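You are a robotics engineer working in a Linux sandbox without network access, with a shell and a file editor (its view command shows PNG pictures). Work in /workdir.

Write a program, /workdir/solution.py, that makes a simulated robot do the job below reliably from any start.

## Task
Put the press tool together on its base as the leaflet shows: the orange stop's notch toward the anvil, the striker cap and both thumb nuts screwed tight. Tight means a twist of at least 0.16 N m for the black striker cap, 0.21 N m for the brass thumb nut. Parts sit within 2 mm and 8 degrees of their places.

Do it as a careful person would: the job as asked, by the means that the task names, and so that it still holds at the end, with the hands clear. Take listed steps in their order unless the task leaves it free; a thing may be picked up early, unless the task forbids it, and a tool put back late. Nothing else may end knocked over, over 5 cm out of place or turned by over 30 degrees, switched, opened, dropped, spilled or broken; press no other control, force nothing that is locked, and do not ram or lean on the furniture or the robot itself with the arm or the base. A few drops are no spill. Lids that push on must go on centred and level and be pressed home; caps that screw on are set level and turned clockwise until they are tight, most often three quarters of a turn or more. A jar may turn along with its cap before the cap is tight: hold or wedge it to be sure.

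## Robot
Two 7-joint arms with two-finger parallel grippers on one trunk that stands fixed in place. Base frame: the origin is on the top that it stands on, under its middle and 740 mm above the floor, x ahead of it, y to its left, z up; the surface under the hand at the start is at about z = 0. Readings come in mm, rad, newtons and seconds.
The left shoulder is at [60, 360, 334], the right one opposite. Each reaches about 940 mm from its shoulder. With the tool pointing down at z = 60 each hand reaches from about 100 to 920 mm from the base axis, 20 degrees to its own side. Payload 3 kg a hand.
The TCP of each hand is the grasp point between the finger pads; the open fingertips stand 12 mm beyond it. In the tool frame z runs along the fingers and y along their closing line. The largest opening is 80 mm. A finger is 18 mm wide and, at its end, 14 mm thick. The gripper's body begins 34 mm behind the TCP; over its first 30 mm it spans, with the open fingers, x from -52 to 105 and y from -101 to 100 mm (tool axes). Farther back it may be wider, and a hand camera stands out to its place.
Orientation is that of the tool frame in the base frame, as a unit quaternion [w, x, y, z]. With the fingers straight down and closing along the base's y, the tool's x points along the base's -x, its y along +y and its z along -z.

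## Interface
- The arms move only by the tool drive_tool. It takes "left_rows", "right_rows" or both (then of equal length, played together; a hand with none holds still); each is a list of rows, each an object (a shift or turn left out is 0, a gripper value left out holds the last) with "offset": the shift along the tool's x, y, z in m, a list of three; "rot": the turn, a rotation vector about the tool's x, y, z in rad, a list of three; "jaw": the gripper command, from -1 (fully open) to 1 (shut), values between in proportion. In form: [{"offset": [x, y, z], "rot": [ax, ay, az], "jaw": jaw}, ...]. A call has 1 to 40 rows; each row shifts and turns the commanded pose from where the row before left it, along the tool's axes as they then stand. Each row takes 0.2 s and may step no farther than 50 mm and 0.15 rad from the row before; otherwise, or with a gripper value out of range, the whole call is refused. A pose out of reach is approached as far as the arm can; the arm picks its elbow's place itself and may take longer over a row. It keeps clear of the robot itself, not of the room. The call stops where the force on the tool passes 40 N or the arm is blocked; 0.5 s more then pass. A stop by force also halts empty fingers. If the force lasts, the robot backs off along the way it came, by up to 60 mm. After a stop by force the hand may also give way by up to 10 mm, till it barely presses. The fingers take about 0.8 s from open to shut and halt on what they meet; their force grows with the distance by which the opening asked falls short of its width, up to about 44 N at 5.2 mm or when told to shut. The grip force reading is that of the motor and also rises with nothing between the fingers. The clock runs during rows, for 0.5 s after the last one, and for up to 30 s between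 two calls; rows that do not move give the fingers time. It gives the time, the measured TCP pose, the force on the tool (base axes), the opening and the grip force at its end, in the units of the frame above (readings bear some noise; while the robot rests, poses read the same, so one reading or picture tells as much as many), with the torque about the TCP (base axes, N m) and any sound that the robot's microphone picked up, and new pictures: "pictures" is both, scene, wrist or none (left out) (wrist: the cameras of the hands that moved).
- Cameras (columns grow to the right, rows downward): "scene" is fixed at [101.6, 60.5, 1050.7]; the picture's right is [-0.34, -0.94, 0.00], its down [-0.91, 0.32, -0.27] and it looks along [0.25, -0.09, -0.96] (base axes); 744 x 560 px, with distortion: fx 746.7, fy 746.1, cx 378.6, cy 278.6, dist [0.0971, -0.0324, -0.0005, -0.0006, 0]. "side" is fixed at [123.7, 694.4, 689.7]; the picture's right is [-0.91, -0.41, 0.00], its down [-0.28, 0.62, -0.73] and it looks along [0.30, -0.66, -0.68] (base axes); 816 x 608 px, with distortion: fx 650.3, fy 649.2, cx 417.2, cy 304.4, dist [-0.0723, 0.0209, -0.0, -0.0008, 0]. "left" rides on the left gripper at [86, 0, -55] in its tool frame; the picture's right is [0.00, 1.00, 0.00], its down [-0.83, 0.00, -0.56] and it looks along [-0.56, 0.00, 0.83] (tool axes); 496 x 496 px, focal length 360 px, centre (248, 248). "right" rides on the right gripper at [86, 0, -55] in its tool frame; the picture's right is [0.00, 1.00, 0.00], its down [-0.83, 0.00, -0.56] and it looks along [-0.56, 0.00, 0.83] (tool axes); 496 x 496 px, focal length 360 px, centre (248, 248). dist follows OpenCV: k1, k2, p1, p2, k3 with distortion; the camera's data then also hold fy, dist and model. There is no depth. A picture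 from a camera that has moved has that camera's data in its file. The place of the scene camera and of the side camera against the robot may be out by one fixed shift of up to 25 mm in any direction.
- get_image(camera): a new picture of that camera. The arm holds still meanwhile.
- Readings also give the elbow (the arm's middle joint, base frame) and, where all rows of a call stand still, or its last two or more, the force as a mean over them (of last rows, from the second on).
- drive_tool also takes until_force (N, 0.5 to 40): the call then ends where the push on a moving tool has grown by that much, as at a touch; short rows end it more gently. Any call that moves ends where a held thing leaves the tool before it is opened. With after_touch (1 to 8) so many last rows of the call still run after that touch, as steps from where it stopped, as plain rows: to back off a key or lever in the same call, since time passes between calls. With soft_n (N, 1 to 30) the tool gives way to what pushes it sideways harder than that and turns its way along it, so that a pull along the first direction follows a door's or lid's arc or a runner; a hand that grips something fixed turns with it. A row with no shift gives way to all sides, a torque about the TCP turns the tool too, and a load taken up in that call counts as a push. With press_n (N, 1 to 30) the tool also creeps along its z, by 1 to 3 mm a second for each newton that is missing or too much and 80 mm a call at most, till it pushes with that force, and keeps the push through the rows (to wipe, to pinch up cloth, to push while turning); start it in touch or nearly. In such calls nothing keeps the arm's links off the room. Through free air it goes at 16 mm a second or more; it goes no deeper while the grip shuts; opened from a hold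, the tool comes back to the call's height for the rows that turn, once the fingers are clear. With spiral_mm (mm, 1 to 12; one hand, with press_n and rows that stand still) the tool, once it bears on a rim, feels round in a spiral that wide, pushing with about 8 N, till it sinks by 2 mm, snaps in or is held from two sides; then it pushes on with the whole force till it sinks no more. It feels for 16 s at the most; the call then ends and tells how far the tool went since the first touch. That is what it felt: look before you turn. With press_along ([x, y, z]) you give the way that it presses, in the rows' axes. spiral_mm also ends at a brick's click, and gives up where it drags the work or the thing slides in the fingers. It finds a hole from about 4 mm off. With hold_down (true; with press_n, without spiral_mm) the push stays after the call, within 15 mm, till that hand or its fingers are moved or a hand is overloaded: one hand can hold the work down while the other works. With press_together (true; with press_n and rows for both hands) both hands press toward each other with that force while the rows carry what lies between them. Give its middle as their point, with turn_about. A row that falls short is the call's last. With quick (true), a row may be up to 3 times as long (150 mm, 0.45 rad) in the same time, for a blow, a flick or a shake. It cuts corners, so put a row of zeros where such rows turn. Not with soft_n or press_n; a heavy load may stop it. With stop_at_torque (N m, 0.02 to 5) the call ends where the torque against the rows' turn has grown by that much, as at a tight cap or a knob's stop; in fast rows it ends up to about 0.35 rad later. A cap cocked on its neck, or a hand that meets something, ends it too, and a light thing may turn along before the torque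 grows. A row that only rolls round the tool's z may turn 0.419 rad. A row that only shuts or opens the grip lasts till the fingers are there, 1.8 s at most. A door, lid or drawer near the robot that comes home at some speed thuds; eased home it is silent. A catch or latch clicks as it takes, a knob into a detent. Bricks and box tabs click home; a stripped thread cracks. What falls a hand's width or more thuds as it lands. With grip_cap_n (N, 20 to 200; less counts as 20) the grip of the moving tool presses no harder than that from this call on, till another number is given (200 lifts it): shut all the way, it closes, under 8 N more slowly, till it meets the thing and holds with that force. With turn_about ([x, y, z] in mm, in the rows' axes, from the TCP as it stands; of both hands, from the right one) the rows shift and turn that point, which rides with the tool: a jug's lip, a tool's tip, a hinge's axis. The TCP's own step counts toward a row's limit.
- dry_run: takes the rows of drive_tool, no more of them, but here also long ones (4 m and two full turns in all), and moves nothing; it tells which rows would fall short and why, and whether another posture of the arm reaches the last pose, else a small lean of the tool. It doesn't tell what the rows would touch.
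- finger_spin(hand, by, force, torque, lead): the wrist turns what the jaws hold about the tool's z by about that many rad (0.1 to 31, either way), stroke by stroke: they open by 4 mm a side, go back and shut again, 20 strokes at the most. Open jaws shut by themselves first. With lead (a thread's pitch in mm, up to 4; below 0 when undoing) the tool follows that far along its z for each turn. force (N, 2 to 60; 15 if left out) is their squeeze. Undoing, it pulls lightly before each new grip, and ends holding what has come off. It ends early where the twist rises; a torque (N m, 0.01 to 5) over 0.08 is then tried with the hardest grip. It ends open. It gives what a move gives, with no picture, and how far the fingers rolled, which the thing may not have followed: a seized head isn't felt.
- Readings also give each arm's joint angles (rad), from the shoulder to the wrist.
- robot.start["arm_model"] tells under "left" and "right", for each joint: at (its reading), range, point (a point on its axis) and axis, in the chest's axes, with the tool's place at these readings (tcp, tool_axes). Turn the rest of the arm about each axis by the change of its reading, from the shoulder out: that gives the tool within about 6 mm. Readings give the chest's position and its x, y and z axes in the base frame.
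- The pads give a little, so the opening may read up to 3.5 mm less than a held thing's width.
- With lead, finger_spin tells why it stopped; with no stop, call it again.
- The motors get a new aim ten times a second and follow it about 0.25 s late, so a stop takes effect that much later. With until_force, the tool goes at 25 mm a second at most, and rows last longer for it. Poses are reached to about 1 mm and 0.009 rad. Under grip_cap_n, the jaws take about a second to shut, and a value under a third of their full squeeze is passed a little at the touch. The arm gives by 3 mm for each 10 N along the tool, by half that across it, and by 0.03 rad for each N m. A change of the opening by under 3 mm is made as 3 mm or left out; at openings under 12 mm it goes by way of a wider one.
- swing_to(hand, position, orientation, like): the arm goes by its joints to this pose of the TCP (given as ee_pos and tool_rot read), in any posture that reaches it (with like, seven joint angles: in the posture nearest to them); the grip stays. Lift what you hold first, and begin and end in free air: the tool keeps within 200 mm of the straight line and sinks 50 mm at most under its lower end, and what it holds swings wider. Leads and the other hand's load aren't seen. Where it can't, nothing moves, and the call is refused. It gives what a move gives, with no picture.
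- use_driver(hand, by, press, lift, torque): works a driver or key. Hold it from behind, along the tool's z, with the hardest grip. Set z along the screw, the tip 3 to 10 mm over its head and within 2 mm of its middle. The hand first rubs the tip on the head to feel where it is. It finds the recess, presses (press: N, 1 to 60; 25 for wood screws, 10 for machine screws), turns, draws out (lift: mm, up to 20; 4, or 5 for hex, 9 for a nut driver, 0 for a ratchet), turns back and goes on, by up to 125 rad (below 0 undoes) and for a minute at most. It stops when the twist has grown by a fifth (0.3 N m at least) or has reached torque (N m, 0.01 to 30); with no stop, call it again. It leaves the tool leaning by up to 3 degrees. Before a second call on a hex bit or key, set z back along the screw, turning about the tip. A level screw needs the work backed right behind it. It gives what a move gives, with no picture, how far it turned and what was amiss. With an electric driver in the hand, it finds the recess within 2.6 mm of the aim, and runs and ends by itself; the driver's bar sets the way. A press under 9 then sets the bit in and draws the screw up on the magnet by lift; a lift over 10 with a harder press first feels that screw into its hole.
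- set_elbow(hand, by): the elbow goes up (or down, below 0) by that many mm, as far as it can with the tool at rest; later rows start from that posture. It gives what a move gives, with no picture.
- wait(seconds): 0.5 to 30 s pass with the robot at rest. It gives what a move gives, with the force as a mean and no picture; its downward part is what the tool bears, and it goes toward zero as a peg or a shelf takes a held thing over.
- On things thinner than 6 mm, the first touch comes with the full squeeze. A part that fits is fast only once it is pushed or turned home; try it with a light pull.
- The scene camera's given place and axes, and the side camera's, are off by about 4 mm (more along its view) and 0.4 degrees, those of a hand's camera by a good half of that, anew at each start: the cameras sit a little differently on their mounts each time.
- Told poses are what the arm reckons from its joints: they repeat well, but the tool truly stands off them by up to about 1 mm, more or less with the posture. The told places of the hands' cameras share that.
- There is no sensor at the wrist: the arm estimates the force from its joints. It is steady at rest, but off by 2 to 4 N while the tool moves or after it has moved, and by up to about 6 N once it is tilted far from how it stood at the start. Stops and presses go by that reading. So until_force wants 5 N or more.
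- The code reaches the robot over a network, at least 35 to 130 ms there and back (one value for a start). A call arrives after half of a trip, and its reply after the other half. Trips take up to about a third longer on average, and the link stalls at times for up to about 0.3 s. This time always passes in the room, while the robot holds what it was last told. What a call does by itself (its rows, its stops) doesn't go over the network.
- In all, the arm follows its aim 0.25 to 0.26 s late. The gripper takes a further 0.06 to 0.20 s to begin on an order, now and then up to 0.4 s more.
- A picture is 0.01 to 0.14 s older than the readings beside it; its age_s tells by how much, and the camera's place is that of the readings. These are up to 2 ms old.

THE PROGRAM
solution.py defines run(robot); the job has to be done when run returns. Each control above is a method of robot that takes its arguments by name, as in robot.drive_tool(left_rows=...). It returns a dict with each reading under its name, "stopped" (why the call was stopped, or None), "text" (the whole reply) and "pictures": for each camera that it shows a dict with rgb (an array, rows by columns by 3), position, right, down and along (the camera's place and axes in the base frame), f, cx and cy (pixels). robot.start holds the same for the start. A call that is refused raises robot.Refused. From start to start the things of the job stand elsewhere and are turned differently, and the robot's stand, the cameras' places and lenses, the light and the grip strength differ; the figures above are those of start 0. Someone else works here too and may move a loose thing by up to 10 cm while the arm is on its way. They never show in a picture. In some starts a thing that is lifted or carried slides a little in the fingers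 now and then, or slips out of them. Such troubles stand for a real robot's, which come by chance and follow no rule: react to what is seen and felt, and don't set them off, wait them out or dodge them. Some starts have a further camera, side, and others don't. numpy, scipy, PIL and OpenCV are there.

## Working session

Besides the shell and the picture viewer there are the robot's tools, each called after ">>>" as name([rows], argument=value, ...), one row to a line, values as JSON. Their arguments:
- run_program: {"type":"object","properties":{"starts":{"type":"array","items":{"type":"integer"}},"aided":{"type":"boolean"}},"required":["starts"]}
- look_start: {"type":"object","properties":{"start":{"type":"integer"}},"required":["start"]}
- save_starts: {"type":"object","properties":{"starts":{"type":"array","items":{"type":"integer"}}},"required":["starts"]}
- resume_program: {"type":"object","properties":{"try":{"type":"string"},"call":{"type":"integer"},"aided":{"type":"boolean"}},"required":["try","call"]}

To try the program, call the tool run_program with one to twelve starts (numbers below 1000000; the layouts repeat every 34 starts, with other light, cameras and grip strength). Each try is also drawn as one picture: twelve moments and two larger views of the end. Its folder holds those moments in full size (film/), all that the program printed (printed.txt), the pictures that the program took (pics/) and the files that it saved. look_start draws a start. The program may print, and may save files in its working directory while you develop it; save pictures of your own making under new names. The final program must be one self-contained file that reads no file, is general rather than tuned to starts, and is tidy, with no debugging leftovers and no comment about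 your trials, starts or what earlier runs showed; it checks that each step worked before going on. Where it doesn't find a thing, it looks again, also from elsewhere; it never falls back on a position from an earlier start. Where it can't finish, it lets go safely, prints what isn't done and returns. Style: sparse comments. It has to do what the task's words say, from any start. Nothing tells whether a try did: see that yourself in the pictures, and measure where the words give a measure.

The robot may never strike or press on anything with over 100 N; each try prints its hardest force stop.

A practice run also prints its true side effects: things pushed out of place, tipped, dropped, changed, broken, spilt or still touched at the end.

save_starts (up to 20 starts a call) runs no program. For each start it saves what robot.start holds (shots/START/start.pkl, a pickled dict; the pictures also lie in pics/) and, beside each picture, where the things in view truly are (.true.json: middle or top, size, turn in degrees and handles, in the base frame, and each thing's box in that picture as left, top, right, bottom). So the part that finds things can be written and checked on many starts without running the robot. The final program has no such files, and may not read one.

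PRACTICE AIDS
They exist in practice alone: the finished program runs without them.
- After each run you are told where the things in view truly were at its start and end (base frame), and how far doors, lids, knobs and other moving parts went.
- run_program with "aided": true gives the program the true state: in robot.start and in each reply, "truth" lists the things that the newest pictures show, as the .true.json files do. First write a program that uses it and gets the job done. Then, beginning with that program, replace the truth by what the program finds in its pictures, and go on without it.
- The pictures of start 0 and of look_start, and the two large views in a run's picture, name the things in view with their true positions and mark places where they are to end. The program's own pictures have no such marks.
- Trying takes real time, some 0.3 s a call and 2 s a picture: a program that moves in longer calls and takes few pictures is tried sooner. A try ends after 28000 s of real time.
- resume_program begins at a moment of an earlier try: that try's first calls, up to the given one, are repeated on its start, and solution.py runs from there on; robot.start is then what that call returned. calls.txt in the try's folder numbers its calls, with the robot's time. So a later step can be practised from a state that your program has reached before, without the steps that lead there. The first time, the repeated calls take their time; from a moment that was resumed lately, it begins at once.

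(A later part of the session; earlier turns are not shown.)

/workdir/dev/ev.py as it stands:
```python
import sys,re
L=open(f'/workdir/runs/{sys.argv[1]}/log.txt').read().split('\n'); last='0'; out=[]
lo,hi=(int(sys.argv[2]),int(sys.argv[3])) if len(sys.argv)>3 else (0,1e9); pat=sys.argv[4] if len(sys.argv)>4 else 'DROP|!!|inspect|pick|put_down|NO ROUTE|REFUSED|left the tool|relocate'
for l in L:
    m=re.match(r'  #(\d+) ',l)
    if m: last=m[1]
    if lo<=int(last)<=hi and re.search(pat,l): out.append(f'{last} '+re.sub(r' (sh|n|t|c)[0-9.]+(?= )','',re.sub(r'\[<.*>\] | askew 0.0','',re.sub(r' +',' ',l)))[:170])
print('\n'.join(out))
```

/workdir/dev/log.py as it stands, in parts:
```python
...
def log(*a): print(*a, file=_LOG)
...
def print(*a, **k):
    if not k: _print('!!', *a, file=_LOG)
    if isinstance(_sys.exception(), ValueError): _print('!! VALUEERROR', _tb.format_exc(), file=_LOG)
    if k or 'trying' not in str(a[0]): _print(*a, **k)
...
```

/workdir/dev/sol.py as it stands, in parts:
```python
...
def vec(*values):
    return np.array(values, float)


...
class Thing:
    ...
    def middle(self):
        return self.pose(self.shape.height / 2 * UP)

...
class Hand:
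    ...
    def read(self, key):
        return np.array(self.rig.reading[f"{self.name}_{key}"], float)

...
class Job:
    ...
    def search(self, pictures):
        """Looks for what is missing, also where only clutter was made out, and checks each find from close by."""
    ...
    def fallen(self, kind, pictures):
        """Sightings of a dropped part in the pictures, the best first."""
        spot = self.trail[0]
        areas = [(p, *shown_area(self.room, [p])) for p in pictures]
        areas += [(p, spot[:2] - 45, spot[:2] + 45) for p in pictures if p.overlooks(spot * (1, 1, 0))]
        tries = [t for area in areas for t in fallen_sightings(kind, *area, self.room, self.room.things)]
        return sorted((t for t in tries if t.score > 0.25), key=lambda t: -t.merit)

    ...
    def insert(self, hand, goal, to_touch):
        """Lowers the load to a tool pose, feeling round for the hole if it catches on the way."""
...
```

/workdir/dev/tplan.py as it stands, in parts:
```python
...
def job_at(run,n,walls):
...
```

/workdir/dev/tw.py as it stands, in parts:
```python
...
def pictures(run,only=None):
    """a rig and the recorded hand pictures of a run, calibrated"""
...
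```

View /workdir/view/a.png

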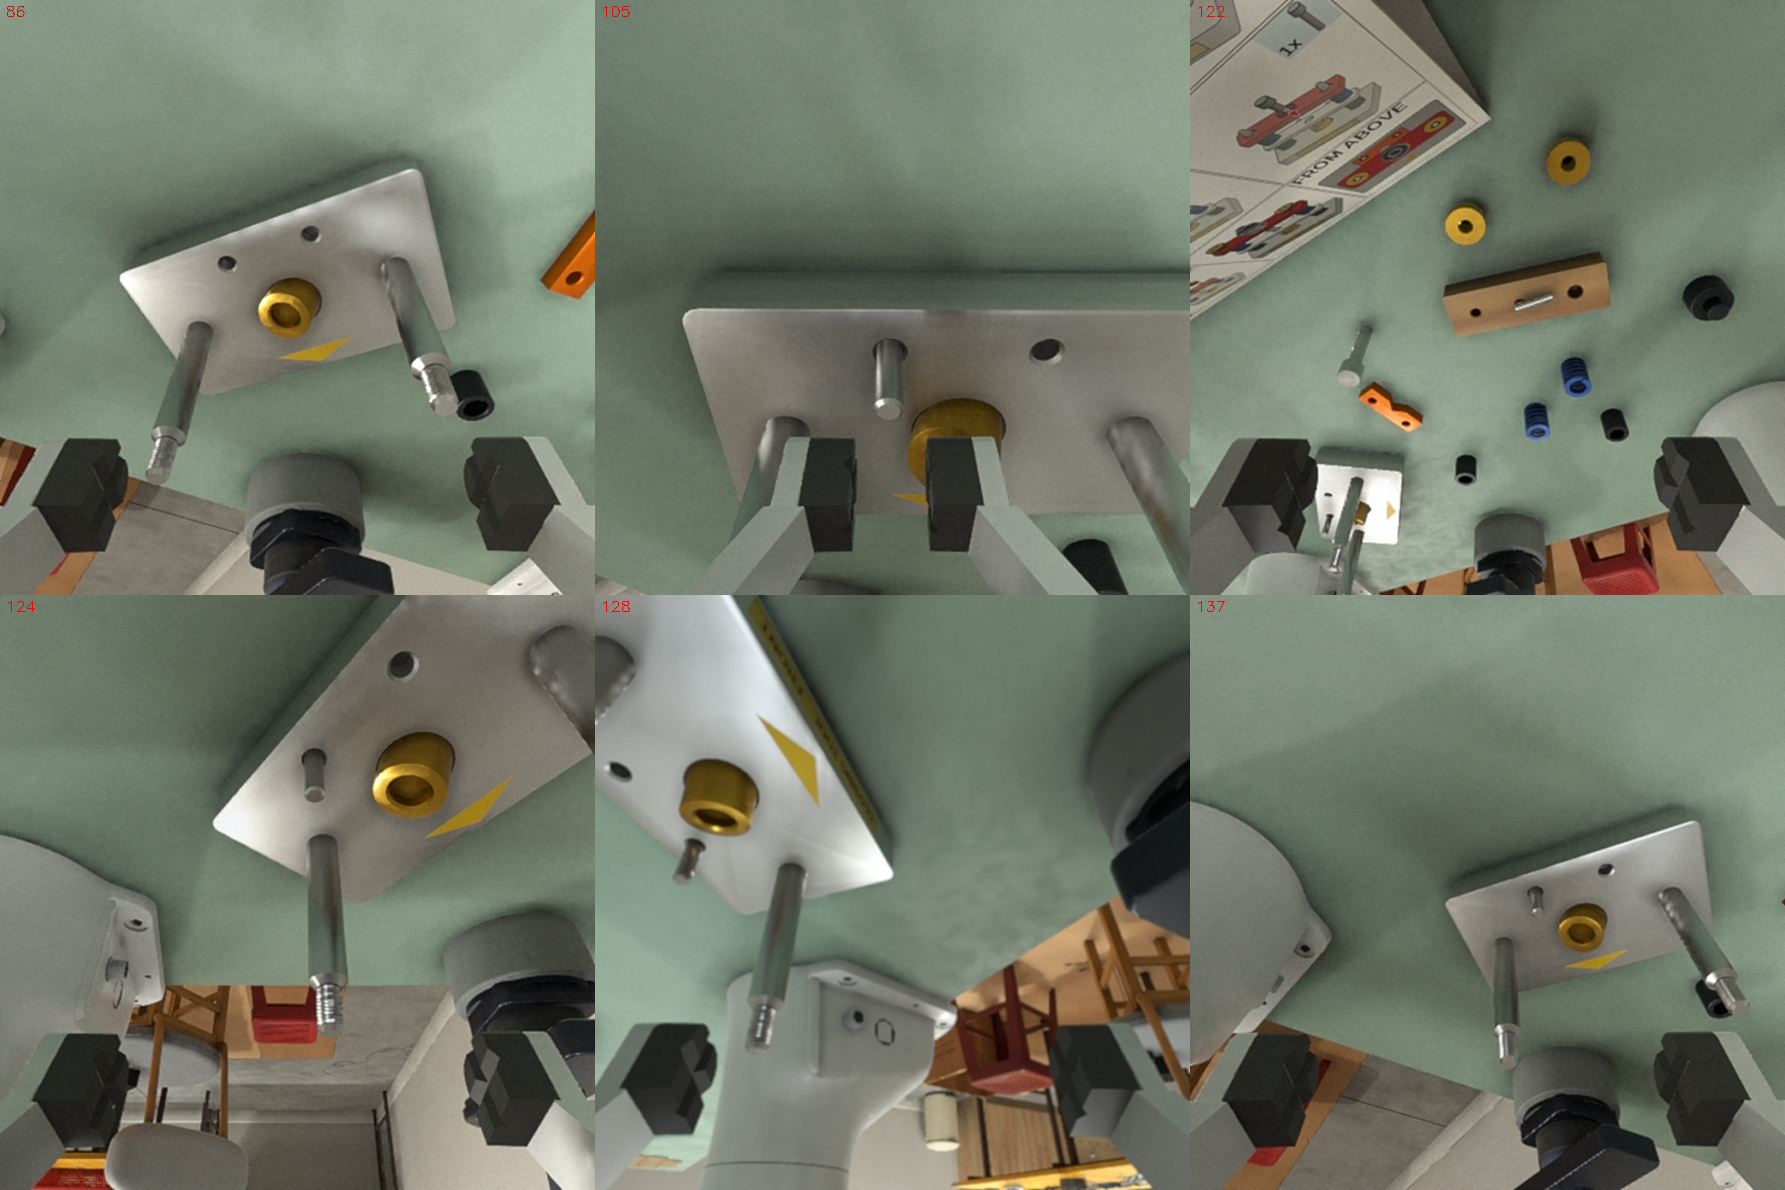

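```bash
cd /workdir; cat dev/tw.py; cat dev/tfall.py | head -70; cat src/30_picture.py
```

```text
# true worlds for offline checks
import sys; sys.path.insert(0,'/workdir/dev')
from sol import *
from truth import things
import pickle
np.set_printoptions(precision=2,suppress=True,linewidth=200)
KIND={'press tool base':'base','brass anvil':'anvil','steel dowel':'dowel','orange back stop':'stop','black stop collar':'collar','blue die spring':'spring','silver stripper plate':'stripper','red top plate':'plate','steel punch':'punch','black striker cap':'cap','brass thumb nut':'nut','wooden pin block':'block','wooden plate rest':'rack','press tool leaflet':'leaflet'}
def true_things(T):
    out=[]
    for t in T:
        k=KIND.get(t['name'])
        if not k: continue
        x,y,z=t['centre'];a=np.radians(t['yaw'])
        if k=='leaflet': P=flat_pose(x,y,0,a)@Pose((0,-96.5,0),rot_x(LEAFLET_LEAN))
        else: P=flat_pose(x,y,z-t['size'][2]/2,a)
        out.append(Thing(k,P,10 if k=='leaflet' else 1))
    return out
def start(s): return pickle.load(open(f'/workdir/shots/{s}/start.pkl','rb'))
WALL={0:-540,1:-540,2:-1040,3:-540,4:-590,5:-540,6:-640,7:-540,8:-540,9:-540,10:-540,11:-1040,12:-640,13:-640,14:-940,15:-1040,16:-740,17:-640,18:-540,19:-740,20:-540,21:-740,22:-540,23:-540,24:-640,25:-740,26:-540,27:-590,28:-540,29:-740,30:-840,31:-640,32:-640,33:-640}
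LEAF={2:(610,-380),3:(610,20),8:(610,0),11:(630,-410),14:(610,-350),15:(640,-460),18:(620,0),26:(610,20),32:(610,0)}
def true_room(s):
    r=Room(); r.right_wall=WALL[s]+5; r.back_wall=690 if s in(4,13,27,28) else 740
    T=things(s)
    if s in LEAF: T.append({'name':'press tool leaflet','centre':[*LEAF[s],133],'yaw':-90})
    r.things=true_things(T); return r
import glob, os
class FakeRobot:
    class Refused(Exception): pass
    def __init__(s,start): s.start=start
_S0=None
def rec(path):
    global _S0
    _S0=_S0 or start(0)
    c,p,reading,truth=pickle.load(open(path,'rb')); p['rgb']=cv2.imdecode(p['rgb'],1)
    reading=dict(reading,arm_model=_S0['arm_model'])
    return c,p,reading,truth
def draw(pic,things,others=(),scale=1,col=(0,255,255),im=None):
    if im is None: im=cv2.resize(np.ascontiguousarray(pic.rgb[:,:,::-1]),None,fx=scale,fy=scale,interpolation=cv2.INTER_CUBIC)
    for t in things:
        blockers=pic.blockers; pic.blockers=[b for b in blockers if b is not t]
        _,px,n=pic.edges_of(t.shape,t.pose,[o for o in others if o is not t]); pic.blockers=blockers
        for u in (px+.5)*scale-.5: im[int(round(u[1])),int(round(u[0]))]=col
    return im
def pictures(run,only=None):
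    """a rig and the recorded hand pictures of a run, calibrated"""
    if not run.startswith('/'): run='/workdir/runs/'+run
    out=[]; rig=None
    for f in sorted(glob.glob(run+'/rec/*.pkl')):
        if rig and only is not None and int(os.path.basename(f)[:4]) not in only: continue
        c,p,reading,truth=rec(f)
        if c not in('left','right'): continue
        if rig is None:
            rig=Rig(FakeRobot(dict(reading,left_finger_gap=80,right_finger_gap=80)))
            for h in rig.hands:
                h.calibrate(dict(p,rgb=cv2.imread(f'{run}/pics/000_{h.name}.png')[:,:,::-1]))
            if only is not None and int(os.path.basename(f)[:4]) not in only: continue
        rig.reading=reading; h=rig.hands[c=='right']
        pic=h.picture(p); pic.rgb=p['rgb']; pic.truth=true_things(truth or []); pic.raw=truth; pic.name=run[-10:]+'/'+os.path.basename(f)[:-4]; pic.gap=h.gap; pic.grip=reading[c+'_grip_force']; pic.hand=h
        out.append(pic)
    return rig,out
def all_truth(pics):
    out=[]
    for p in pics:
        for t in p.raw or []:
            if not any(o['name']==t['name'] and np.linalg.norm(np.subtract(o['centre'],t['centre']))<3 for o in out): out.append(t)
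    return out
def tile(ims,cols,path='/workdir/view/a.png'):
    h=max(i.shape[0] for i in ims); w=max(i.shape[1] for i in ims)
    ims=[cv2.copyMakeBorder(i if i.ndim==3 else np.dstack([i]*3),0,h-i.shape[0],0,w-i.shape[1],0) for i in ims]
    while len(ims)%cols: ims.append(ims[0]*0)
    cv2.imwrite(path,np.vstack([np.hstack(ims[i:i+cols]) for i in range(0,len(ims),cols)]))
import json
def fit_dims(make,D,obs,iters=4,fixed=(),reach=3):
    """obs: list of [picture,pose,free,others]; returns dims"""
    from scipy.spatial import cKDTree
    D=dict(D); keys=[k for k in D if k not in fixed]
    for it in range(iters):
        sh=make(**D); H=np.eye(len(keys))*1.0; g=np.zeros(len(keys)); shares=[]
        alt=[make(**dict(D,**{k:D[k]+.3})) for k in keys]
        for a in alt: a.step=.3
        for o in obs:
            pic,P0,free,others=o[:4]
            f=Fit(sh,P0,[pic],free,others,reaches=(6,4,3,2.5)); shares.append(f.share); o[4:]=[f]
            pts,px,n=pic.edges_of(sh,f.pose,others)
            if len(pts)<15: continue
            off,w=pic.find_edges(px,n,reach); w=w/(1+(off/(1.5 if it<2 else .7))**2)**2
            slope=np.stack([((pic.project(pts+.1*e)-px)*n).sum(1)*10 for e in np.eye(3)],1)
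            Jp=np.c_[slope,np.cross(pts-f.pose(sh.height/2*UP),slope)]@free
            Jd=[]
            for a in alt:
                _,px2,n2=pic.edges_of(a,f.pose)
                d,i=cKDTree(np.c_[px2,8*np.abs(n2)]).query(np.c_[px,8*np.abs(n)])
                v=((px2[i]-px)*n2[i]).sum(1)*np.sign((n*n2[i]).sum(1))/.3
                Jd.append(np.where((d<6)&(np.abs(v)<8),v,0))
            Jd=np.array(Jd).T
            A=Jp.T@(Jp*w[:,None])+np.eye(Jp.shape[1])*4; B=Jp.T@(Jd*w[:,None])
            st=np.linalg.pinv(free)@np.r_[f.pose(sh.height/2*UP)-P0(sh.height/2*UP),to_rotvec(f.pose.rot@P0.rot.T)]
            H+=Jd.T@(Jd*w[:,None])-B.T@np.linalg.solve(A,B); g+=Jd.T@(w*off)-B.T@np.linalg.solve(A,Jp.T@(w*off)-4*st)
        d=np.linalg.solve(H+3*np.eye(len(keys)),g)
        for k,v in zip(keys,d): D[k]+=float(np.clip(v,-1.5,1.5))
        print('share',np.percentile(shares,[0,25,50,100]))
    print({k:round(v,2) for k,v in D.items()})
    return D
import sys,time,ast; sys.path.insert(0,'/workdir/dev')
from tw import *
import sol
cv2.setNumThreads(1); ROOM=Room(); ROOM.right_wall=-640; ROOM.back_wall=745
s=int(sys.argv[1]); run=f'023_start{s}'; part=int(sys.argv[2]); nparts=int(sys.argv[3])
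drops=[l for l in open(f'/workdir/runs/{run}/log.txt') if l.startswith('DROP') and 'calls' in l]
have=sorted(int(os.path.basename(f)[:4]) for f in glob.glob(f'/workdir/runs/{run}/rec/*'))
def show(x,t): return f"[L{x.lie} e{np.linalg.norm(x.middle-t['centre']):.0f} y{np.degrees(np.arctan2(x.pose.rot[1,2],x.pose.rot[0,2]) if x.lie and x.shape.round else x.pose.yaw):.0f} s{x.score:.2f} m{x.merit:.1f} t{x.tinted:.2f}]"
for l in drops[part::nparts]:
    t=ast.literal_eval(l[l.index('{'):l.rindex('}')+1]); a,b=map(int,l.split('calls')[1].split()); kind=KIND[t['name']]
    if kind in('plate','stripper'): continue
    ns=[n for n in have if a<=n<=b]; rig,pics=pictures(run,ns); c=np.array(t['centre'])
    st=pickle.load(open(glob.glob(f'/workdir/runs/{run}/rec/{ns[0]:04d}_*')[0],'rb'))[2]['state']['things']
    things=[Thing(k,Pose(p,r),3.) for k,p,r in st if k in SHAPES and k!='leaflet']
    things=[x for x in things if x.kind not in GRIPS or x.pose.tilt>.02 or any(KIND.get(o['name'])==x.kind and np.linalg.norm(x.middle-o['centre'])<12 for p in pics for o in p.raw) or not any(p.inside(p.project(x.middle)) for p in pics)]
    t0=time.time(); far=fallen_sightings(kind,pics[0],c[:2]-130,c[:2]+130,ROOM,things); t1=time.time()
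    out=f"{s} #{ns[0]} {kind} tilt {t['tilt']} yaw {t['yaw']} far {' '.join(show(x,t) for x in far[:1])} {t1-t0:.1f}s"
    near=pics[1:3]; tries=[x for p in near for x in fallen_sightings(kind,p,c[:2]-35,c[:2]+35,ROOM,things)[:8]]
    views=[p.without(*things) for p in near]
    joint=sorted((Sighting(kind,x.pose,views,3.0) for x in tries),key=lambda x:-x.merit)
    alt=[x for x in joint if x.lie!=joint[0].lie or x.pose.rot[:,2]@joint[0].pose.rot[:,2]<.8]
    print(out,'| joint',*[show(x,t) for x in joint[:1]+alt[:1]],'%.1fs'%(time.time()-t1),flush=True)


# ---------------------------------------------------------------- pictures and edge fitting

def sample(image, pixels, outside=0):
    """Image values at pixel positions of any batch shape."""
    flat = pixels.reshape(-1, 2).astype(np.float32)
    count = len(flat)
    flat = np.resize(flat, (count // 1024 + 1, 1024, 2))
    values = cv2.remap(image, flat, None, cv2.INTER_LINEAR, borderValue=(outside,) * 4)
    return values.reshape((-1,) + image.shape[2:])[:count].reshape(pixels.shape[:-1] + image.shape[2:])


def told_place(data):
    return Pose(data["position"], Rotation.from_matrix(np.c_[data["right"], data["down"], data["along"]]).as_matrix())


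class Picture:
    """A camera picture with its colours taken relative to the green table top."""

    def __init__(self, data, place, table=None):
        self.place = place
        self.focal, self.centre = data["f"], vec(data["cx"], data["cy"]) - 0.5
        rgb = np.asarray(data["rgb"], np.float32)
        self.size = vec(*rgb.shape[1::-1])
        self.blockers = []
        coarse = np.dstack(np.meshgrid(*[np.arange(1.5, n, 4) for n in self.size]))
        self.floor = self.onto(coarse, 0.0)
        self.open = self.rays(coarse)[..., 2] < -0.15
        smooth = cv2.GaussianBlur(rgb, (0, 0), 1.0)
        self.table = self.table_colour(smooth, table)
        log = np.log((smooth + 8) / (self.table + 8))
        self.colours = cv2.merge([log[..., 0] - log[..., 1], log[..., 2] - log[..., 1], log[..., 1]])
        r, g, b = cv2.split(cv2.GaussianBlur(rgb, (0, 0), 0.8) / self.table)
        channels = cv2.merge([(r + g + b) / 3, 1.5 * (r - g), 1.5 * (b - g)])
        dx, dy = (cv2.Scharr(channels, -1, *order) / 32 for order in ((1, 0), (0, 1)))
        self.tensor = cv2.merge([(dx * dx).sum(2), (dx * dy).sum(2), (dy * dy).sum(2)])

    def table_colour(self, smooth, known):
        colours = smooth[2::4, 2::4][self.open & (self.floor[..., 0] > -60) & (self.floor[..., 0] < 700)]
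        chroma = np.log((colours[:, [0, 2]] + 8) / (colours[:, 1:2] + 8))
        if known is None:
            green = (chroma.mean(1) < -0.08) & (np.abs(chroma[:, 0] - chroma[:, 1]) < 0.25)
        else:
            green = np.linalg.norm(chroma - np.log((known[[0, 2]] + 8) / (known[1] + 8)), axis=1) < 0.06
        green &= colours[:, 1] > 50
        self.sees_table = green.sum() > 300
        if not self.sees_table:
            return vec(135, 148, 127).astype(np.float32) if known is None else known
        level = np.median(colours[green, 1])
        red, blue = (level + 8) * np.exp(np.median(chroma[green], 0)) - 8
        return vec(red, level, blue).astype(np.float32)

    def project(self, points):
        local = (points - self.place.pos) @ self.place.rot
        depth = local[..., 2:]
        plane = np.where(depth > 0.3 * np.linalg.norm(local, axis=-1, keepdims=True),
                         local[..., :2] / np.maximum(depth, 1e-3), 9.0)
        return plane * self.focal + self.centre

    def rays(self, pixels):
        plane = (np.asarray(pixels, float) - self.centre) / self.focal
        return np.concatenate([plane, np.ones_like(plane[..., :1])], -1) @ self.place.rot.T

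    def onto(self, pixels, z):
        """Where the pixels' rays meet a level plane."""
        rays = self.rays(pixels)
        return self.place.pos + rays * (z - self.place.pos[2]) / np.minimum(rays[..., 2:], -1e-3)

    def inside(self, pixels, margin=3):
        return ((pixels > margin) & (pixels < self.size - 1 - margin)).all(-1)

    def overlooks(self, point):
        """Whether a point is in the frame, not far away and seen from well above."""
        sight = self.place.pos - point
        return self.inside(self.project(point)) and np.linalg.norm(sight) < min(650, 3 * sight[2])

    def without(self, *things):
        """The same picture, leaving out of account whatever these things hide."""
        view = copy.copy(self)
        for thing in things:
            hidden = thing.hides(self.floor.reshape(-1, 3), self.place.pos).reshape(self.open.shape)
            if hidden.any():
                view.blockers, view.open = view.blockers + [thing], view.open & ~hidden
        return view

    def shows(self, points):
        """Which points lie in the frame and behind nothing."""
        shown = self.inside(self.project(points))
        for thing in self.blockers if shown.any() else ():
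            shown &= ~thing.hides(points, self.place.pos)
        return shown

    def mm_per_pixel(self, point):
        return max((point - self.place.pos) @ self.place.rot[:, 2], 1.0) / self.focal

    def edge_strength(self, pixels, normals):
        """Colour change across the given edge normals, less the change along them."""
        xx, xy, yy = np.moveaxis(sample(self.tensor, pixels), -1, 0)
        nx, ny = normals[..., 0], normals[..., 1]
        across = np.maximum(xx * nx * nx + 2 * xy * nx * ny + yy * ny * ny, 0)
        return np.sqrt(across) - np.sqrt(np.maximum(xx + yy - across, 0))

    def edges_of(self, shape, pose):
        """The visible edge points of a shape, their pixels and their normals in the picture."""
        points, tangents = shape.edges(pose.inverse()(self.place.pos))
        points, tangents = pose(points), tangents @ pose.rot.T
        shown = self.shows(points)
        points, tangents = points[shown], tangents[shown]
        pixels = self.project(points)
        along = unit(self.project(points + 0.1 * tangents) - pixels)
        return points, pixels, np.c_[along[:, 1], -along[:, 0]]

    def find_edges(self, pixels, normals, reach):
        """Offsets in pixels to the nearest strong edges along the normals, and a weight for each."""
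        steps = np.arange(-reach, reach + 0.01, 0.5)
        profile = self.edge_strength(pixels[:, None] + steps[:, None] * normals[:, None], normals[:, None])
        left, peak, right = profile[:, :-2], profile[:, 1:-1], profile[:, 2:]
        merit = np.where((peak >= left) & (peak > right), np.sqrt(np.clip(peak, 0, 0.25)), 0)
        merit = merit * np.exp(-0.5 * (steps[1:-1] / (0.6 * reach)) ** 2)
        best = np.arange(len(pixels)), merit.argmax(1)
        left, peak, right = left[best], peak[best], right[best]
        offset = steps[1:-1][best[1]] + 0.25 * (left - right) / np.minimum(left - 2 * peak + right, -1e-6)
        weight = np.clip((peak - 0.008) / 0.03, 0, 1) * (merit[best] > 0)
        return np.where(weight > 0, offset, 0), weight


def freedoms(shifts=(), turns=()):
    """Directions in which a fit may move a thing, each scaled by how far it is likely to go."""
    return np.array([np.r_[s, 0, 0, 0] for s in shifts] + [np.r_[0, 0, 0, t] for t in turns], float).T


def shows_yaw(shape, pose):
    return not shape.round or abs(pose.rot[2, 2]) < 0.7


def on_table(shape, pose, spread=20.0):
    return freedoms(spread * np.eye(3)[:2], [UP * spread / max(shape.radius, shape.height / 2)] * int(shows_yaw(shape, pose)))


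class Fit:
    """Moves a shape until its edges lie on edges of the pictures.

    `share` is the part of the visible edge points that found an edge, `count` their number
    and `error` the likely error along each freedom, as a part of its scale.
    """

    def __init__(self, shape, pose, pictures, free, reaches, pivot=None, anchor=None):
        pivot = shape.height / 2 * UP if pivot is None else pivot
        anchor = anchor or pose
        centre = anchor(pivot)
        state = np.linalg.pinv(free) @ np.r_[pose(pivot) - centre, to_rotvec(pose.rot @ anchor.rot.T)]
        for reach in np.repeat(reaches, 2):
            rows, offsets, weights = [], [], []
            for picture in pictures:
                points, pixels, normals = picture.edges_of(shape, pose)
                offset, weight = picture.find_edges(pixels, normals, reach)
                slope = np.stack([((picture.project(points + 0.1 * e) - pixels) * normals).sum(1) * 10 for e in np.eye(3)], 1)
                rows.append(np.c_[slope, np.cross(points - pose(pivot), slope)] @ free)
                offsets.append(offset)
                weights.append(weight)
            rows, offsets, weights = map(np.concatenate, (rows, offsets, weights))
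            step = np.zeros(len(state))
            for scale in reach * vec(0.5, 0.35, 0.25, 0.25):
                trust = weights / (1 + ((offsets - rows @ step) / scale) ** 2) ** 2 / (2 * scale) ** 2
                normal = rows.T @ (rows * trust[:, None]) + np.eye(len(state))
                step = np.linalg.solve(normal, rows.T @ (trust * offsets) - state)
            state += step
            change = free @ state
            rot = from_rotvec(change[3:]) @ anchor.rot
            pose = Pose(centre + change[:3] - rot @ pivot, rot)
        self.pose, self.count = pose, len(offsets)
        self.share = (np.minimum(2 * weights, 1) * (np.abs(offsets - rows @ step) < 1.1)).sum() / max(self.count, 1)
        self.error = np.sqrt(np.diag(np.linalg.inv(normal)))


def slide(shape, pose, pictures, shifts):
    """The pose after that shift, of those given, which lays the shape's edges best on the pictures' edges."""
    total = -1e-3 * np.linalg.norm(shifts, axis=1)
    for picture in pictures:
        points, _, normals = picture.edges_of(shape, pose)
        every = len(points) // 90 + 1
        points, normals = points[::every], normals[::every]
        strength = picture.edge_strength(picture.project(points + shifts[:, None]), normals)
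        total += np.tanh(strength / 0.04).sum(1)
    return pose.moved(shifts[total.argmax()])


def grid(radius, step, axes=np.eye(3)[:2]):
    line = np.arange(-int(radius / step), int(radius / step) + 1) * step
    cells = np.stack(np.meshgrid(*[line] * len(axes)), -1).reshape(-1, len(axes))
    return cells[np.linalg.norm(cells, axis=1) <= radius] @ np.asarray(axes)
```

```bash
cd /workdir; cat > /tmp/t2.py <<'E'
import sys; sys.path.insert(0,'/workdir/dev')
from tplan import *
run='030_start205'
job=job_at(run,122,(-540,740))
rig,pics=pictures(run,[122,124,128,130,86])
job.trail=[vec(364.8,-177.8,99)]
p=[p for p in pics if '0122' in p.name]
t=time.time(); r=job.fallen('dowel',p); print(time.time()-t)
for s in r[:14]: print(s.middle.round(),s.lie,'s%.2f sh%.2f n%d t%.2f c%.2f m%.2f'%(s.score,s.fit.share,s.fit.count,s.tinted,s.crowded,s.merit))
E
python3 /tmp/t2.py
# distance between slip and rest in earlier runs
cat > /tmp/t3.py <<'E'
import re,glob,numpy as np
for f in sorted(glob.glob('/workdir/runs/0[123]*/log.txt')):
    L=open(f).read().split('\n'); spot=None
    for i,l in enumerate(L):
        if 'held thing left' in l and l.startswith('  #'):
            spot=np.array(re.search(r'\[(.*?)\]',l)[1].split(),float); kind=None; at=l.split()[0]
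        m=re.match(r'> find_lost (\w+)',l)
        if m and spot is not None and kind is None: kind=m[1]
        m=re.search(r'inspect .*\[<(\w+) \[(.*?)\] tilt (\d+) s([\d.]+) .*err \[(.*?)\]',l)
        if m and spot is not None and m[1]==kind:
            e=np.array(m[5].split(),float); c=np.array(m[2].split(),float)
            if np.abs(e).max()<8: print(f[14:27],at,kind,'z',spot[2],'dist',round(np.linalg.norm((c-spot)[:2])),'tilt',m[3]); spot=None
E
python3 /tmp/t3.py | sort -k7 -n | awk '{printf "%s:%s(z%d) ", $3,$7,$5}'
```

```text
10.404075622558594
[ 70. 167.   4.] 1 s0.90 sh0.90 n60 t1.00 c0.33 m5.95
[ 70. 167.   4.] 1 s0.90 sh0.90 n60 t1.00 c0.33 m5.95
[ 70. 167.   4.] 1 s0.90 sh0.90 n60 t1.00 c0.33 m5.95
[ 70. 167.   4.] 1 s0.90 sh0.90 n60 t1.00 c0.33 m5.95
[ 70. 167.   4.] 1 s0.90 sh0.90 n60 t1.00 c0.33 m5.95
[ 70. 167.   4.] 1 s0.90 sh0.90 n60 t1.00 c0.33 m5.95
[108. 133.  28.] 1 s0.81 sh0.81 n67 t1.00 c0.54 m5.33
[108. 133.  28.] 1 s0.81 sh0.81 n67 t1.00 c0.54 m5.33
[108. 133.  28.] 1 s0.81 sh0.81 n67 t1.00 c0.54 m5.33
[108. 133.  28.] 1 s0.81 sh0.81 n67 t1.00 c0.54 m5.33
[108. 133.  28.] 1 s0.81 sh0.81 n67 t1.00 c0.54 m5.33
[108. 133.  28.] 1 s0.81 sh0.81 n67 t1.00 c0.54 m5.33
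[ 360. -219.   24.] 1 s0.50 sh0.78 n86 t0.60 c0.40 m3.66
[ 360. -219.   24.] 1 s0.49 sh0.78 n86 t0.60 c0.40 m3.62
nut:2(z78) spring:3(z92) collar:3(z85) stripper:4(z151) stripper:6(z158) collar:7(z155) plate:15(z73) stop:16(z113) spring:16(z91) nut:17(z115) plate:20(z88) collar:24(z86) nut:28(z66) spring:57(z118) spring:61(z92) stripper:81(z55) collar:163(z128) cap:569(z59) 
```

```bash
cd /workdir; python3 dev/ev.py 030_start215 620 690 | cut -c1-200 | head -90; grep -n "passed its limit\|overload" runs/030_start231/log.txt | cut -c1-250
```

```text
630 !! the right hand could not turn back; trying again
669 !! the nut did not come tight; trying again
786:  #554 t798.4 drive l [371.6  37.2 122.2] F [-0.2  0.5  0.6] Tz -0.16 gap 29.2 24.3 {'stop_at_torque': 0.3} the force on the tool passed its limit at 40 N (the readings 
```

```bash
cd /workdir; python3 dev/ev.py 030_start231 262 300 | cut -c1-200 | grep -v "REFUSED" | head -50; grep "REFUSED" runs/030_start231/log.txt | head -3 | cut -c1-200;  grep "REFUSED" runs/030_start208/log.txt | head -3 | cut -c1-200
```

```text
281 < direct_pick -> [leg(right 3.8 gap 60) grip(38 0.0 lie 0) leg(right 0.7 gap 46)] 2.2s
281 > pick <cap [ 5.8 -176.4 16. ] tilt 0 s0.84 err [-1.2 0.6 0. ] true tilt 0> leg(right 3.8 gap 60) grip(38 0.0 lie 0) leg(right 0.7 gap 46)
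  #287 REFUSED swing_to it found no way there; nothing moved [   5.8 -176.4   45. ] [1.81, 0.21, 0.26, 2.84, 2.62, -0.11, 0.49]
  #288 REFUSED swing_to it found no way there; nothing moved [  12.1 -168.8   97.4] [1.67, 0.01, 0.45, 2.87, 2.7, -0.27, 0.42]
  #290 REFUSED swing_to it found no way there; nothing moved [  12.1 -168.8   97.4] [1.67, 0.01, 0.45, 2.87, 2.7, -0.27, 0.42]
  #155 REFUSED swing_to it found no way there; nothing moved [224.2 280.3  86. ] [1.31, 0.62, 0.06, 1.98, 0.83, 0.19, -1.2]
  #157 REFUSED swing_to it found no way there; nothing moved [224.2 280.3  86. ] [1.31, 0.62, 0.06, 1.98, 0.83, 0.19, -1.2]
  #159 REFUSED swing_to it found no way there; nothing moved [224.2 280.3  86. ] [1.31, 0.62, 0.06, 1.98, 0.83, 0.19, -1.2]
```

```bash
cd /workdir; awk '/#612 /,/#690 /' runs/030_start215/log.txt | cut -c1-190; echo; awk '/#545 /,/#572 /' runs/030_start231/log.txt | cut -c1-190
```

```text
  #612 t928.0 drive r [ 340.8 -494.9  132.8] F [ 0.5 -0.2 -0.9] Tz -0.04 gap 31.2 26.4 {'stop_at_torque': 0.3}  
  #613 t929.0 drive r [ 340.8 -494.9  132.7] F [-0.7 -1.7 -1. ] Tz -0.02 gap 40.2 0.2   
  #614 t931.4 drive r [ 340.9 -494.8  133. ] F [-3.  -1.8 -1. ] Tz 0.14 gap 40.2 0.0   
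  #615 t932.5 drive r [ 341.2 -495.1  133. ] F [-1.2 -4.7 -0.6] Tz 0.12 gap 28.8 25.7   
  #616 t934.9 drive r [ 341.1 -495.4  132.7] F [ 0.5 -0.2 -1.8] Tz -0.01 gap 28.8 26.1 {'stop_at_torque': 0.3}  
  #617 t935.9 drive r [ 341.  -495.4  132.7] F [-1.  -1.2 -1.7] Tz 0.03 gap 39.9 0.1   
  #618 t938.3 drive r [ 340.8 -495.3  133.3] F [-0.9 -3.3  2. ] Tz 0.02 gap 39.9 0.1   
  #619 t939.4 drive r [ 340.8 -495.2  133.4] F [-0.8 -3.6  1.8] Tz 0.03 gap 30.9 26.5   
  #620 t941.8 drive r [ 340.9 -495.   133.1] F [ 0.8  0.2 -0.5] Tz 0.05 gap 30.9 26.0 {'stop_at_torque': 0.3}  
  #621 t943.0 drive r [ 340.8 -495.   133. ] F [ 0.  -1.  -0.5] Tz 0.08 gap 39.9 0.0   
  #622 t945.4 drive r [ 340.7 -495.   133.2] F [-1.5 -1.8  0.6] Tz 0.02 gap 39.9 0.0   
  #623 t946.5 drive r [ 341.1 -495.2  133.2] F [ 0.4 -3.1  0.4] Tz 0.01 gap 28.8 26.0   
  #624 t948.9 drive r [ 341.  -495.3  132.9] F [-0.4 -0.5  0. ] Tz 0.05 gap 28.8 25.8 {'stop_at_torque': 0.3}  
  #625 t949.9 drive r [ 341.  -495.2  132.8] F [-0.8 -0.8 -0.1] Tz 0.07 gap 39.9 0.0   
  #626 t952.3 drive r [ 340.7 -494.8  132.9] F [-3.1 -3.1 -0.4] Tz 0.05 gap 39.9 0.1   
  #627 t953.5 drive r [ 341.2 -495.2  132.9] F [-2.5 -4.2 -0.8] Tz 0.08 gap 30.9 25.5   
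  #628 t955.8 drive r [ 341.1 -495.1  132.6] F [-0.1 -1.1  1.2] Tz -0.01 gap 30.9 26.3 {'stop_at_torque': 0.3}  
  #629 t956.8 drive r [ 341.1 -495.1  132.6] F [-1.2 -1.5  0.8] Tz 0.03 gap 39.9 0.0   
  #630 t959.2 drive r [ 341.2 -495.   133.1] F [-1.7 -3.   0.6] Tz 0.1 gap 39.9 0.0   
!! the right hand could not turn back; trying again
> recover seat:nut
  #631 t960.7 wait r [ 341.1 -495.1  133.1] F [-1.5 -3.1  0.5] Tz 0.1 gap 39.9 0.1 {'seconds': 1.0}  
  #632 t963.1 drive r [ 340.4 -495.5  177.7] F [-1.6 -3.2 -0.7] Tz -0.07 gap 39.9 0.0 {'until_force': 20}  
> tighten seat:nut
  #633 t965.8 drive r [ 340.5 -495.5  177.6] F [-1.7 -3.2 -0.2] Tz -0.07 gap 39.9 0.0   
  #634 t966.8 swing r [ 340.8 -495.5  177.5] F [-1.6 -2.7  0.2] Tz -0.03 gap 39.9 0.0   
  #635 pic right
< find_base -> True <base [ 338.7 -435.3   60.8] tilt 0 s0.57 sh0.96 n187 t0.87 c0.07 err [ 0.7  0.7 -0.2] true tilt 0> 0.2s
  #636 t968.1 drive r [ 340.9 -494.8  151.1] F [-1.8 -2.5  0.2] Tz 0.08 gap 39.9 0.0   
  #637 t969.4 drive r [ 340.4 -495.2  133.3] F [-1.5 -2.2 -0.1] Tz 0.04 gap 39.9 0.1 {'until_force': 12}  
  #638 t970.3 drive r [ 340.7 -495.6  133.3] F [ 0.1 -4.5 -0.6] Tz 0.02 gap 28.8 25.6   
  #639 t972.7 drive r [ 340.7 -495.1  133. ] F [ 1.  -1.3 -1.1] Tz 0.14 gap 28.8 26.1 {'stop_at_torque': 0.3}  
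  #640 t973.7 drive r [ 340.7 -495.1  133. ] F [ 0.5 -1.4 -0.8] Tz 0.15 gap 39.6 0.1   
  #641 t976.1 drive r [ 341.  -495.1  133. ] F [-1.5 -2.5  0.2] Tz 0.1 gap 39.6 0.0   
  #642 t977.2 drive r [ 341.  -495.2  132.9] F [-1.6 -3.2  0. ] Tz 0.11 gap 30.9 25.8   
  #643 t979.6 drive r [ 341.  -495.1  132.6] F [-0.3  0.  -0.9] Tz -0.09 gap 30.9 25.4 {'stop_at_torque': 0.3}  
  #644 t980.8 drive r [ 341.  -495.1  132.6] F [-2.2 -1.6 -1.1] Tz -0.06 gap 39.9 0.0   
  #645 t983.2 drive r [ 341.5 -495.2  133.2] F [-1.5 -1.8  0.1] Tz 0.04 gap 39.9 0.1   
  #646 t984.3 drive r [ 341.2 -495.2  133.1] F [-0.4 -3.8 -0.6] Tz 0.05 gap 28.5 25.6   
  #647 t986.7 drive r [ 341.1 -495.3  132.8] F [-0.2 -0.4 -1. ] Tz 0.1 gap 28.5 25.7 {'stop_at_torque': 0.3}  
  #648 t987.7 drive r [ 341.  -495.2  132.7] F [-1.8 -1.3 -1.4] Tz 0.12 gap 39.6 0.1   
  #649 t990.1 drive r [ 341.5 -494.8  132.8] F [-1.5 -2.1  0.2] Tz 0.16 gap 39.6 0.1   
  #650 t991.0 drive r [ 340.7 -495.3  132.7] F [-1.9 -1.8 -0.1] Tz 0.15 gap 30.9 26.0   
  #651 t994.2 drive r [ 340.6 -495.2  132.4] F [ 1.6 -2.4 -4.6] Tz 0.14 gap 30.9 26.0 {'stop_at_torque': 0.3}  
  #652 t996.3 drive r [ 340.7 -495.1  131.4] F [-0.9 -1.2 -0.8] Tz 0.17 gap 39.9 0.1   
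  #653 t998.7 drive r [ 340.6 -494.9  133.1] F [-1.7 -2.3  0.3] Tz 0.01 gap 39.9 0.1   
  #654 t999.7 drive r [ 341.1 -495.2  133.1] F [-0.3 -4.3 -0.2] Tz 0.05 gap 28.5 26.5   
  #655 t1002.0 drive r [ 340.9 -495.4  132.8] F [ 0.5 -0.7 -0.2] Tz 0.02 gap 28.5 25.9 {'stop_at_torque': 0.3}  
  #656 t1003.0 drive r [ 340.8 -495.3  132.8] F [-0.2 -1.  -0.6] Tz 0.05 gap 39.6 0.0   
  #657 t1005.4 drive r [ 340.6 -495.4  132.9] F [-2.4 -2.8 -0.5] Tz 0.07 gap 39.6 0.1   
  #658 t1006.6 drive r [ 341.6 -495.2  133.3] F [-0.2 -1.7 -0.8] Tz 0.1 gap 28.8 26.4   
  #659 t1009.0 drive r [ 341.4 -495.7  133. ] F [ 3.8 -4.  -0.7] Tz -0.01 gap 28.8 25.8 {'stop_at_torque': 0.3}  
  #660 t1010.3 drive r [ 341.3 -495.6  132.9] F [ 0.2 -2.1 -0.5] Tz 0.01 gap 39.6 0.0   
  #661 t1012.7 drive r [ 341.1 -495.2  133. ] F [-1.1 -1.9  1. ] Tz 0.07 gap 39.6 0.1   
  #662 t1013.7 drive r [ 341.1 -495.2  133. ] F [-1.  -2.   0.9] Tz 0.05 gap 30.9 26.3   
  #663 t1016.1 drive r [ 341.2 -495.4  133.6] F [ 2.1 -0.8  0.2] Tz 0.07 gap 28.5 26.3 {'stop_at_torque': 0.3}  
  #664 t1017.0 drive r [ 340.6 -495.2  133.2] F [-0.8 -1.6  0.3] Tz 0.01 gap 39.6 0.0   
  #665 t1019.4 drive r [ 340.7 -494.9  133.3] F [-1.4 -2.8 -0.3] Tz 0.15 gap 39.6 0.0   
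  #666 t1020.6 drive r [ 342.3 -494.6  136.6] F [-1.5 -1.6  8.1] Tz 0.05 gap 0.0 20.4   
  #667 t1022.2 drive r [ 342.3 -494.6  136.6] F [-1.6 -2.7 -0.8] Tz 0.04 gap 39.9 0.0   
  #668 t1023.2 drive r [ 340.7 -495.   178. ] F [-2.2 -3.   0. ] Tz -0.07 gap 39.9 0.1   
  #669 pic right
< find_base -> True <base [ 338.6 -435.2   60.8] tilt 0 s0.56 sh0.93 n188 t0.86 c0.07 err [ 0.6  0.8 -0.2] true tilt 0> 0.1s
< height_over_seat -> 0.11 <nut [ 341.  -495.3  112.1] tilt 0 s0.71 sh0.71 n52 t0.88 c0.32 err [-0.   0.7  0.1] true tilt 0> <nut [ 341.  -495.3  112.1] tilt 0 s0.71 sh0.71 n52 t0.88 c0.32 e
< measure -> 0.11 0.3s
!! the nut did not come tight; trying again
> recover seat:nut
  #670 t1025.2 wait r [ 340.9 -495.1  177.8] F [-2.1 -2.8  0.2] Tz -0.06 gap 39.9 0.1 {'seconds': 1.0}  
> tighten seat:nut
  #671 t1028.0 drive r [ 340.9 -495.1  177.8] F [-2.3 -2.9  0. ] Tz -0.06 gap 39.9 0.0   
  #672 t1029.0 swing r [ 340.9 -496.   169.9] F [-1.9 -2.7  1.2] Tz 0.0 gap 39.9 0.1   
  #673 pic right
< find_base -> True <base [ 338.8 -435.2   60.8] tilt 0 s0.50 sh0.95 n163 t0.84 c0.10 err [ 0.8  0.8 -0.2] true tilt 0> 0.1s
  #674 t1030.3 drive r [ 340.6 -495.1  142.3] F [-1.5 -2.3 -0.9] Tz 0.07 gap 39.9 0.0   
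  #675 t1031.6 drive r [ 340.9 -495.7  124.2] F [-1.  -2.3 -0.9] Tz 0.2 gap 39.9 0.0 {'until_force': 12}  
  #676 t1032.4 drive r [ 341.7 -494.9  124.3] F [-2.  -2.5 -0.6] Tz 0.21 gap 39.9 0.0   
  #677 t1033.5 drive r [ 341.7 -495.4  124.2] F [-2.2 -5.2 -0.7] Tz 0.22 gap 30.3 26.2   
  #678 t1036.3 drive r [ 340.9 -495.2  124. ] F [-2.3 -2.1 -0.9] Tz 0.01 gap 30.9 25.7 {'stop_at_torque': 0.3}  
  #679 t1037.3 drive r [ 340.9 -495.2  124. ] F [-0.9 -0.6 -1. ] Tz 0.03 gap 39.9 0.0   
  #680 t1039.7 drive r [ 341.1 -494.7  124.1] F [-1.  -3.1 -0.3] Tz -0.14 gap 39.9 0.0   
  #681 t1040.7 drive r [ 341.1 -495.3  124. ] F [-1.3 -5.  -0.5] Tz 0.03 gap 30.6 25.8   
  #682 t1042.9 drive r [ 340.6 -495.1  124.2] F [-2.2 -2.8 -0.8] Tz 0.12 gap 30.0 25.5 {'stop_at_torque': 0.3} the torque grew by the amount asked; the commanded pose is n 
  #683 t1043.9 drive r [ 340.6 -495.1  124.1] F [-0.4 -1.6 -1.4] Tz -0.05 gap 39.9 0.0   
  #684 t1045.5 drive r [ 341.5 -495.   125. ] F [-2.  -1.9  0.5] Tz 0.04 gap 39.9 0.1   
  #685 t1046.2 drive r [ 341.4 -495.   124.7] F [-2.7 -2.7 -0.5] Tz 0.02 gap 39.9 0.0   
  #686 t1047.4 drive r [ 341.3 -495.2  124.7] F [-2.8 -4.6  0.1] Tz 0.03 gap 31.2 25.6   
  #687 t1048.2 drive r [ 341.5 -495.3  124.7] F [-1.7 -1.7  0.7] Tz 0.31 gap 31.2 26.0   
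  #688 t1049.0 drive r [ 341.4 -495.3  124.7] F [-1.6 -0.6  0.3] Tz 0.32 gap 31.5 25.6   
  #689 t1049.8 drive r [ 341.5 -495.3  124.7] F [-1.6 -1.  -0.3] Tz 0.34 gap 31.5 25.7   
  #690 t1050.5 drive r [ 341.6 -495.4  124.7] F [-1.9 -1.2  0. ] Tz 0.22 gap 31.5 25.7   

  #545 t788.4 drive l [371.5  36.6 121.9] F [-0.1 -0.1  1.1] Tz 0.2 gap 31.3 24.0   
  #546 t789.2 drive l [371.4  36.6 122. ] F [-0.4  0.4  1.8] Tz 0.26 gap 31.5 24.3   
  #547 t790.0 drive l [371.3  36.6 122. ] F [ 1.9 -0.9 -0.6] Tz 0.25 gap 31.6 24.0   
  #548 t790.8 drive l [371.3  36.7 122. ] F [0.1 0.1 0.5] Tz 0.13 gap 31.5 24.0   
  #549 t791.6 drive l [371.4  36.8 122. ] F [0.4 0.6 0.6] Tz 0.08 gap 31.3 24.2   
  #550 t792.4 drive l [371.6  37.  122. ] F [ 0.5 -0.7  0. ] Tz -0.04 gap 31.2 24.3   
  #551 t793.8 drive l [371.5  36.8 122. ] F [-0.1  0.2  0.3] Tz -0.1 gap 40.2 0.0   
< twist_borne -> 0.00 0.1s
  #552 t795.0 drive l [371.4  36.5 121.8] F [0.6 0.5 0.2] Tz -0.01 gap 40.2 0.0   
  #553 t796.2 drive l [372.   36.4 121.8] F [2.  0.2 1.3] Tz 0.05 gap 31.3 23.9   
  #554 t798.4 drive l [371.6  37.2 122.2] F [-0.2  0.5  0.6] Tz -0.16 gap 29.2 24.3 {'stop_at_torque': 0.3} the force on the tool passed its limit at 40 N (the readings 
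  #555 t799.3 drive l [371.6  37.2 122.2] F [-0.3  0.4  0.7] Tz -0.1 gap 40.4 0.1   
  #556 t800.9 drive l [371.3  36.8 122.1] F [-0.1  0.9  0.8] Tz 0.01 gap 40.4 0.1   
  #557 t801.6 drive l [371.6  36.9 122.1] F [ 0.4 -0.3  0.9] Tz -0.08 gap 40.4 0.1   
  #558 t802.6 drive l [371.7  37.  122. ] F [1.1 0.2 1.4] Tz -0.11 gap 31.2 23.7   
  #559 t803.5 drive l [371.7  37.1 122. ] F [ 0.1 -0.3  1.8] Tz -0.06 gap 31.0 24.0   
  #560 t804.2 drive l [371.7  37.  122. ] F [-0.5  0.5  0.5] Tz -0.05 gap 30.8 24.0   
  #561 t805.0 drive l [371.7  37.  122. ] F [ 0.3 -0.3  0.9] Tz -0.13 gap 30.3 23.9   
  #562 t805.8 drive l [371.6  36.9 122. ] F [-0.1  0.3  0.4] Tz -0.15 gap 29.8 24.0   
  #563 t806.5 drive l [371.6  36.9 122. ] F [-0.8  1.1  3.4] Tz -0.06 gap 29.2 23.5   
  #564 t807.3 drive l [371.8  37.3 122. ] F [1.2 0.7 0.6] Tz 0.51 gap 29.4 24.2   
  #565 t808.2 drive l [371.8  37.3 122. ] F [-0.8  0.6 -0.2] Tz 0.01 gap 40.4 0.0   
< twist_borne -> 0.50 0.0s
  #566 t809.0 drive l [371.8  37.3 122. ] F [-0.7  0.6 -0.2] Tz 0.01 gap 40.4 0.1   
  #567 t810.0 drive l [371.2  37.6 167.7] F [-0.2  0.8 -0.3] Tz -0.01 gap 40.4 0.2   
  #568 pic left
< find_base -> True <base [364.8  96.7  60.8] tilt 0 s0.36 sh0.99 n120 t0.85 c0.01 err [-0.2 -0.3 -0.2] true tilt 0> 0.2s
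< height_over_seat -> -0.41 <nut [371.4  37.1 111.6] tilt 0 s0.85 sh0.85 n54 t0.75 c0.24 err [-0.6  0.1 -0.4] true tilt 0> <nut [371.4  37.  111.5] tilt 0 s0.85 sh0.85 n54 t0.75 c0.24 err [-
< measure -> -0.41 0.4s
< direct_pick -> [leg(left 1.5 gap 54) grip(32 1.4 askew 0.0 lie 0) leg(left 0.6 gap 40)] 1.4s
> pick <nut [ 204.5 -315.1    8. ] tilt 0 s0.74 sh0.74 n222 t0.93 c0.00 err [ 0.5 -0.1  0. ] true tilt 0> leg(left 1.5 gap 54) grip(32 1.4 askew 0.0 lie 0) leg(left 0.6 gap 40)
  #569 t812.9 drive l [371.3  37.6 167.2] F [-0.1  0.8 -0.4] Tz -0.01 gap 54.4 0.1   
  #570 t815.3 swing l [ 211.5 -308.3   78.2] F [-1.   1.1 -0.6] Tz -0.03 gap 54.4 0.2   
  #571 pic left
< find_part -> True <nut [ 204.  -315.2    8. ] tilt 0 s0.86 sh0.86 n76 t0.98 c0.00 err [ 0.  -0.2  0. ] true tilt 0> 0.0s
  #572 t816.7 drive l [ 203.3 -315.8   46. ] F [-0.3  0.5  0.1] Tz -0.08 gap 54.4 0.1   
```

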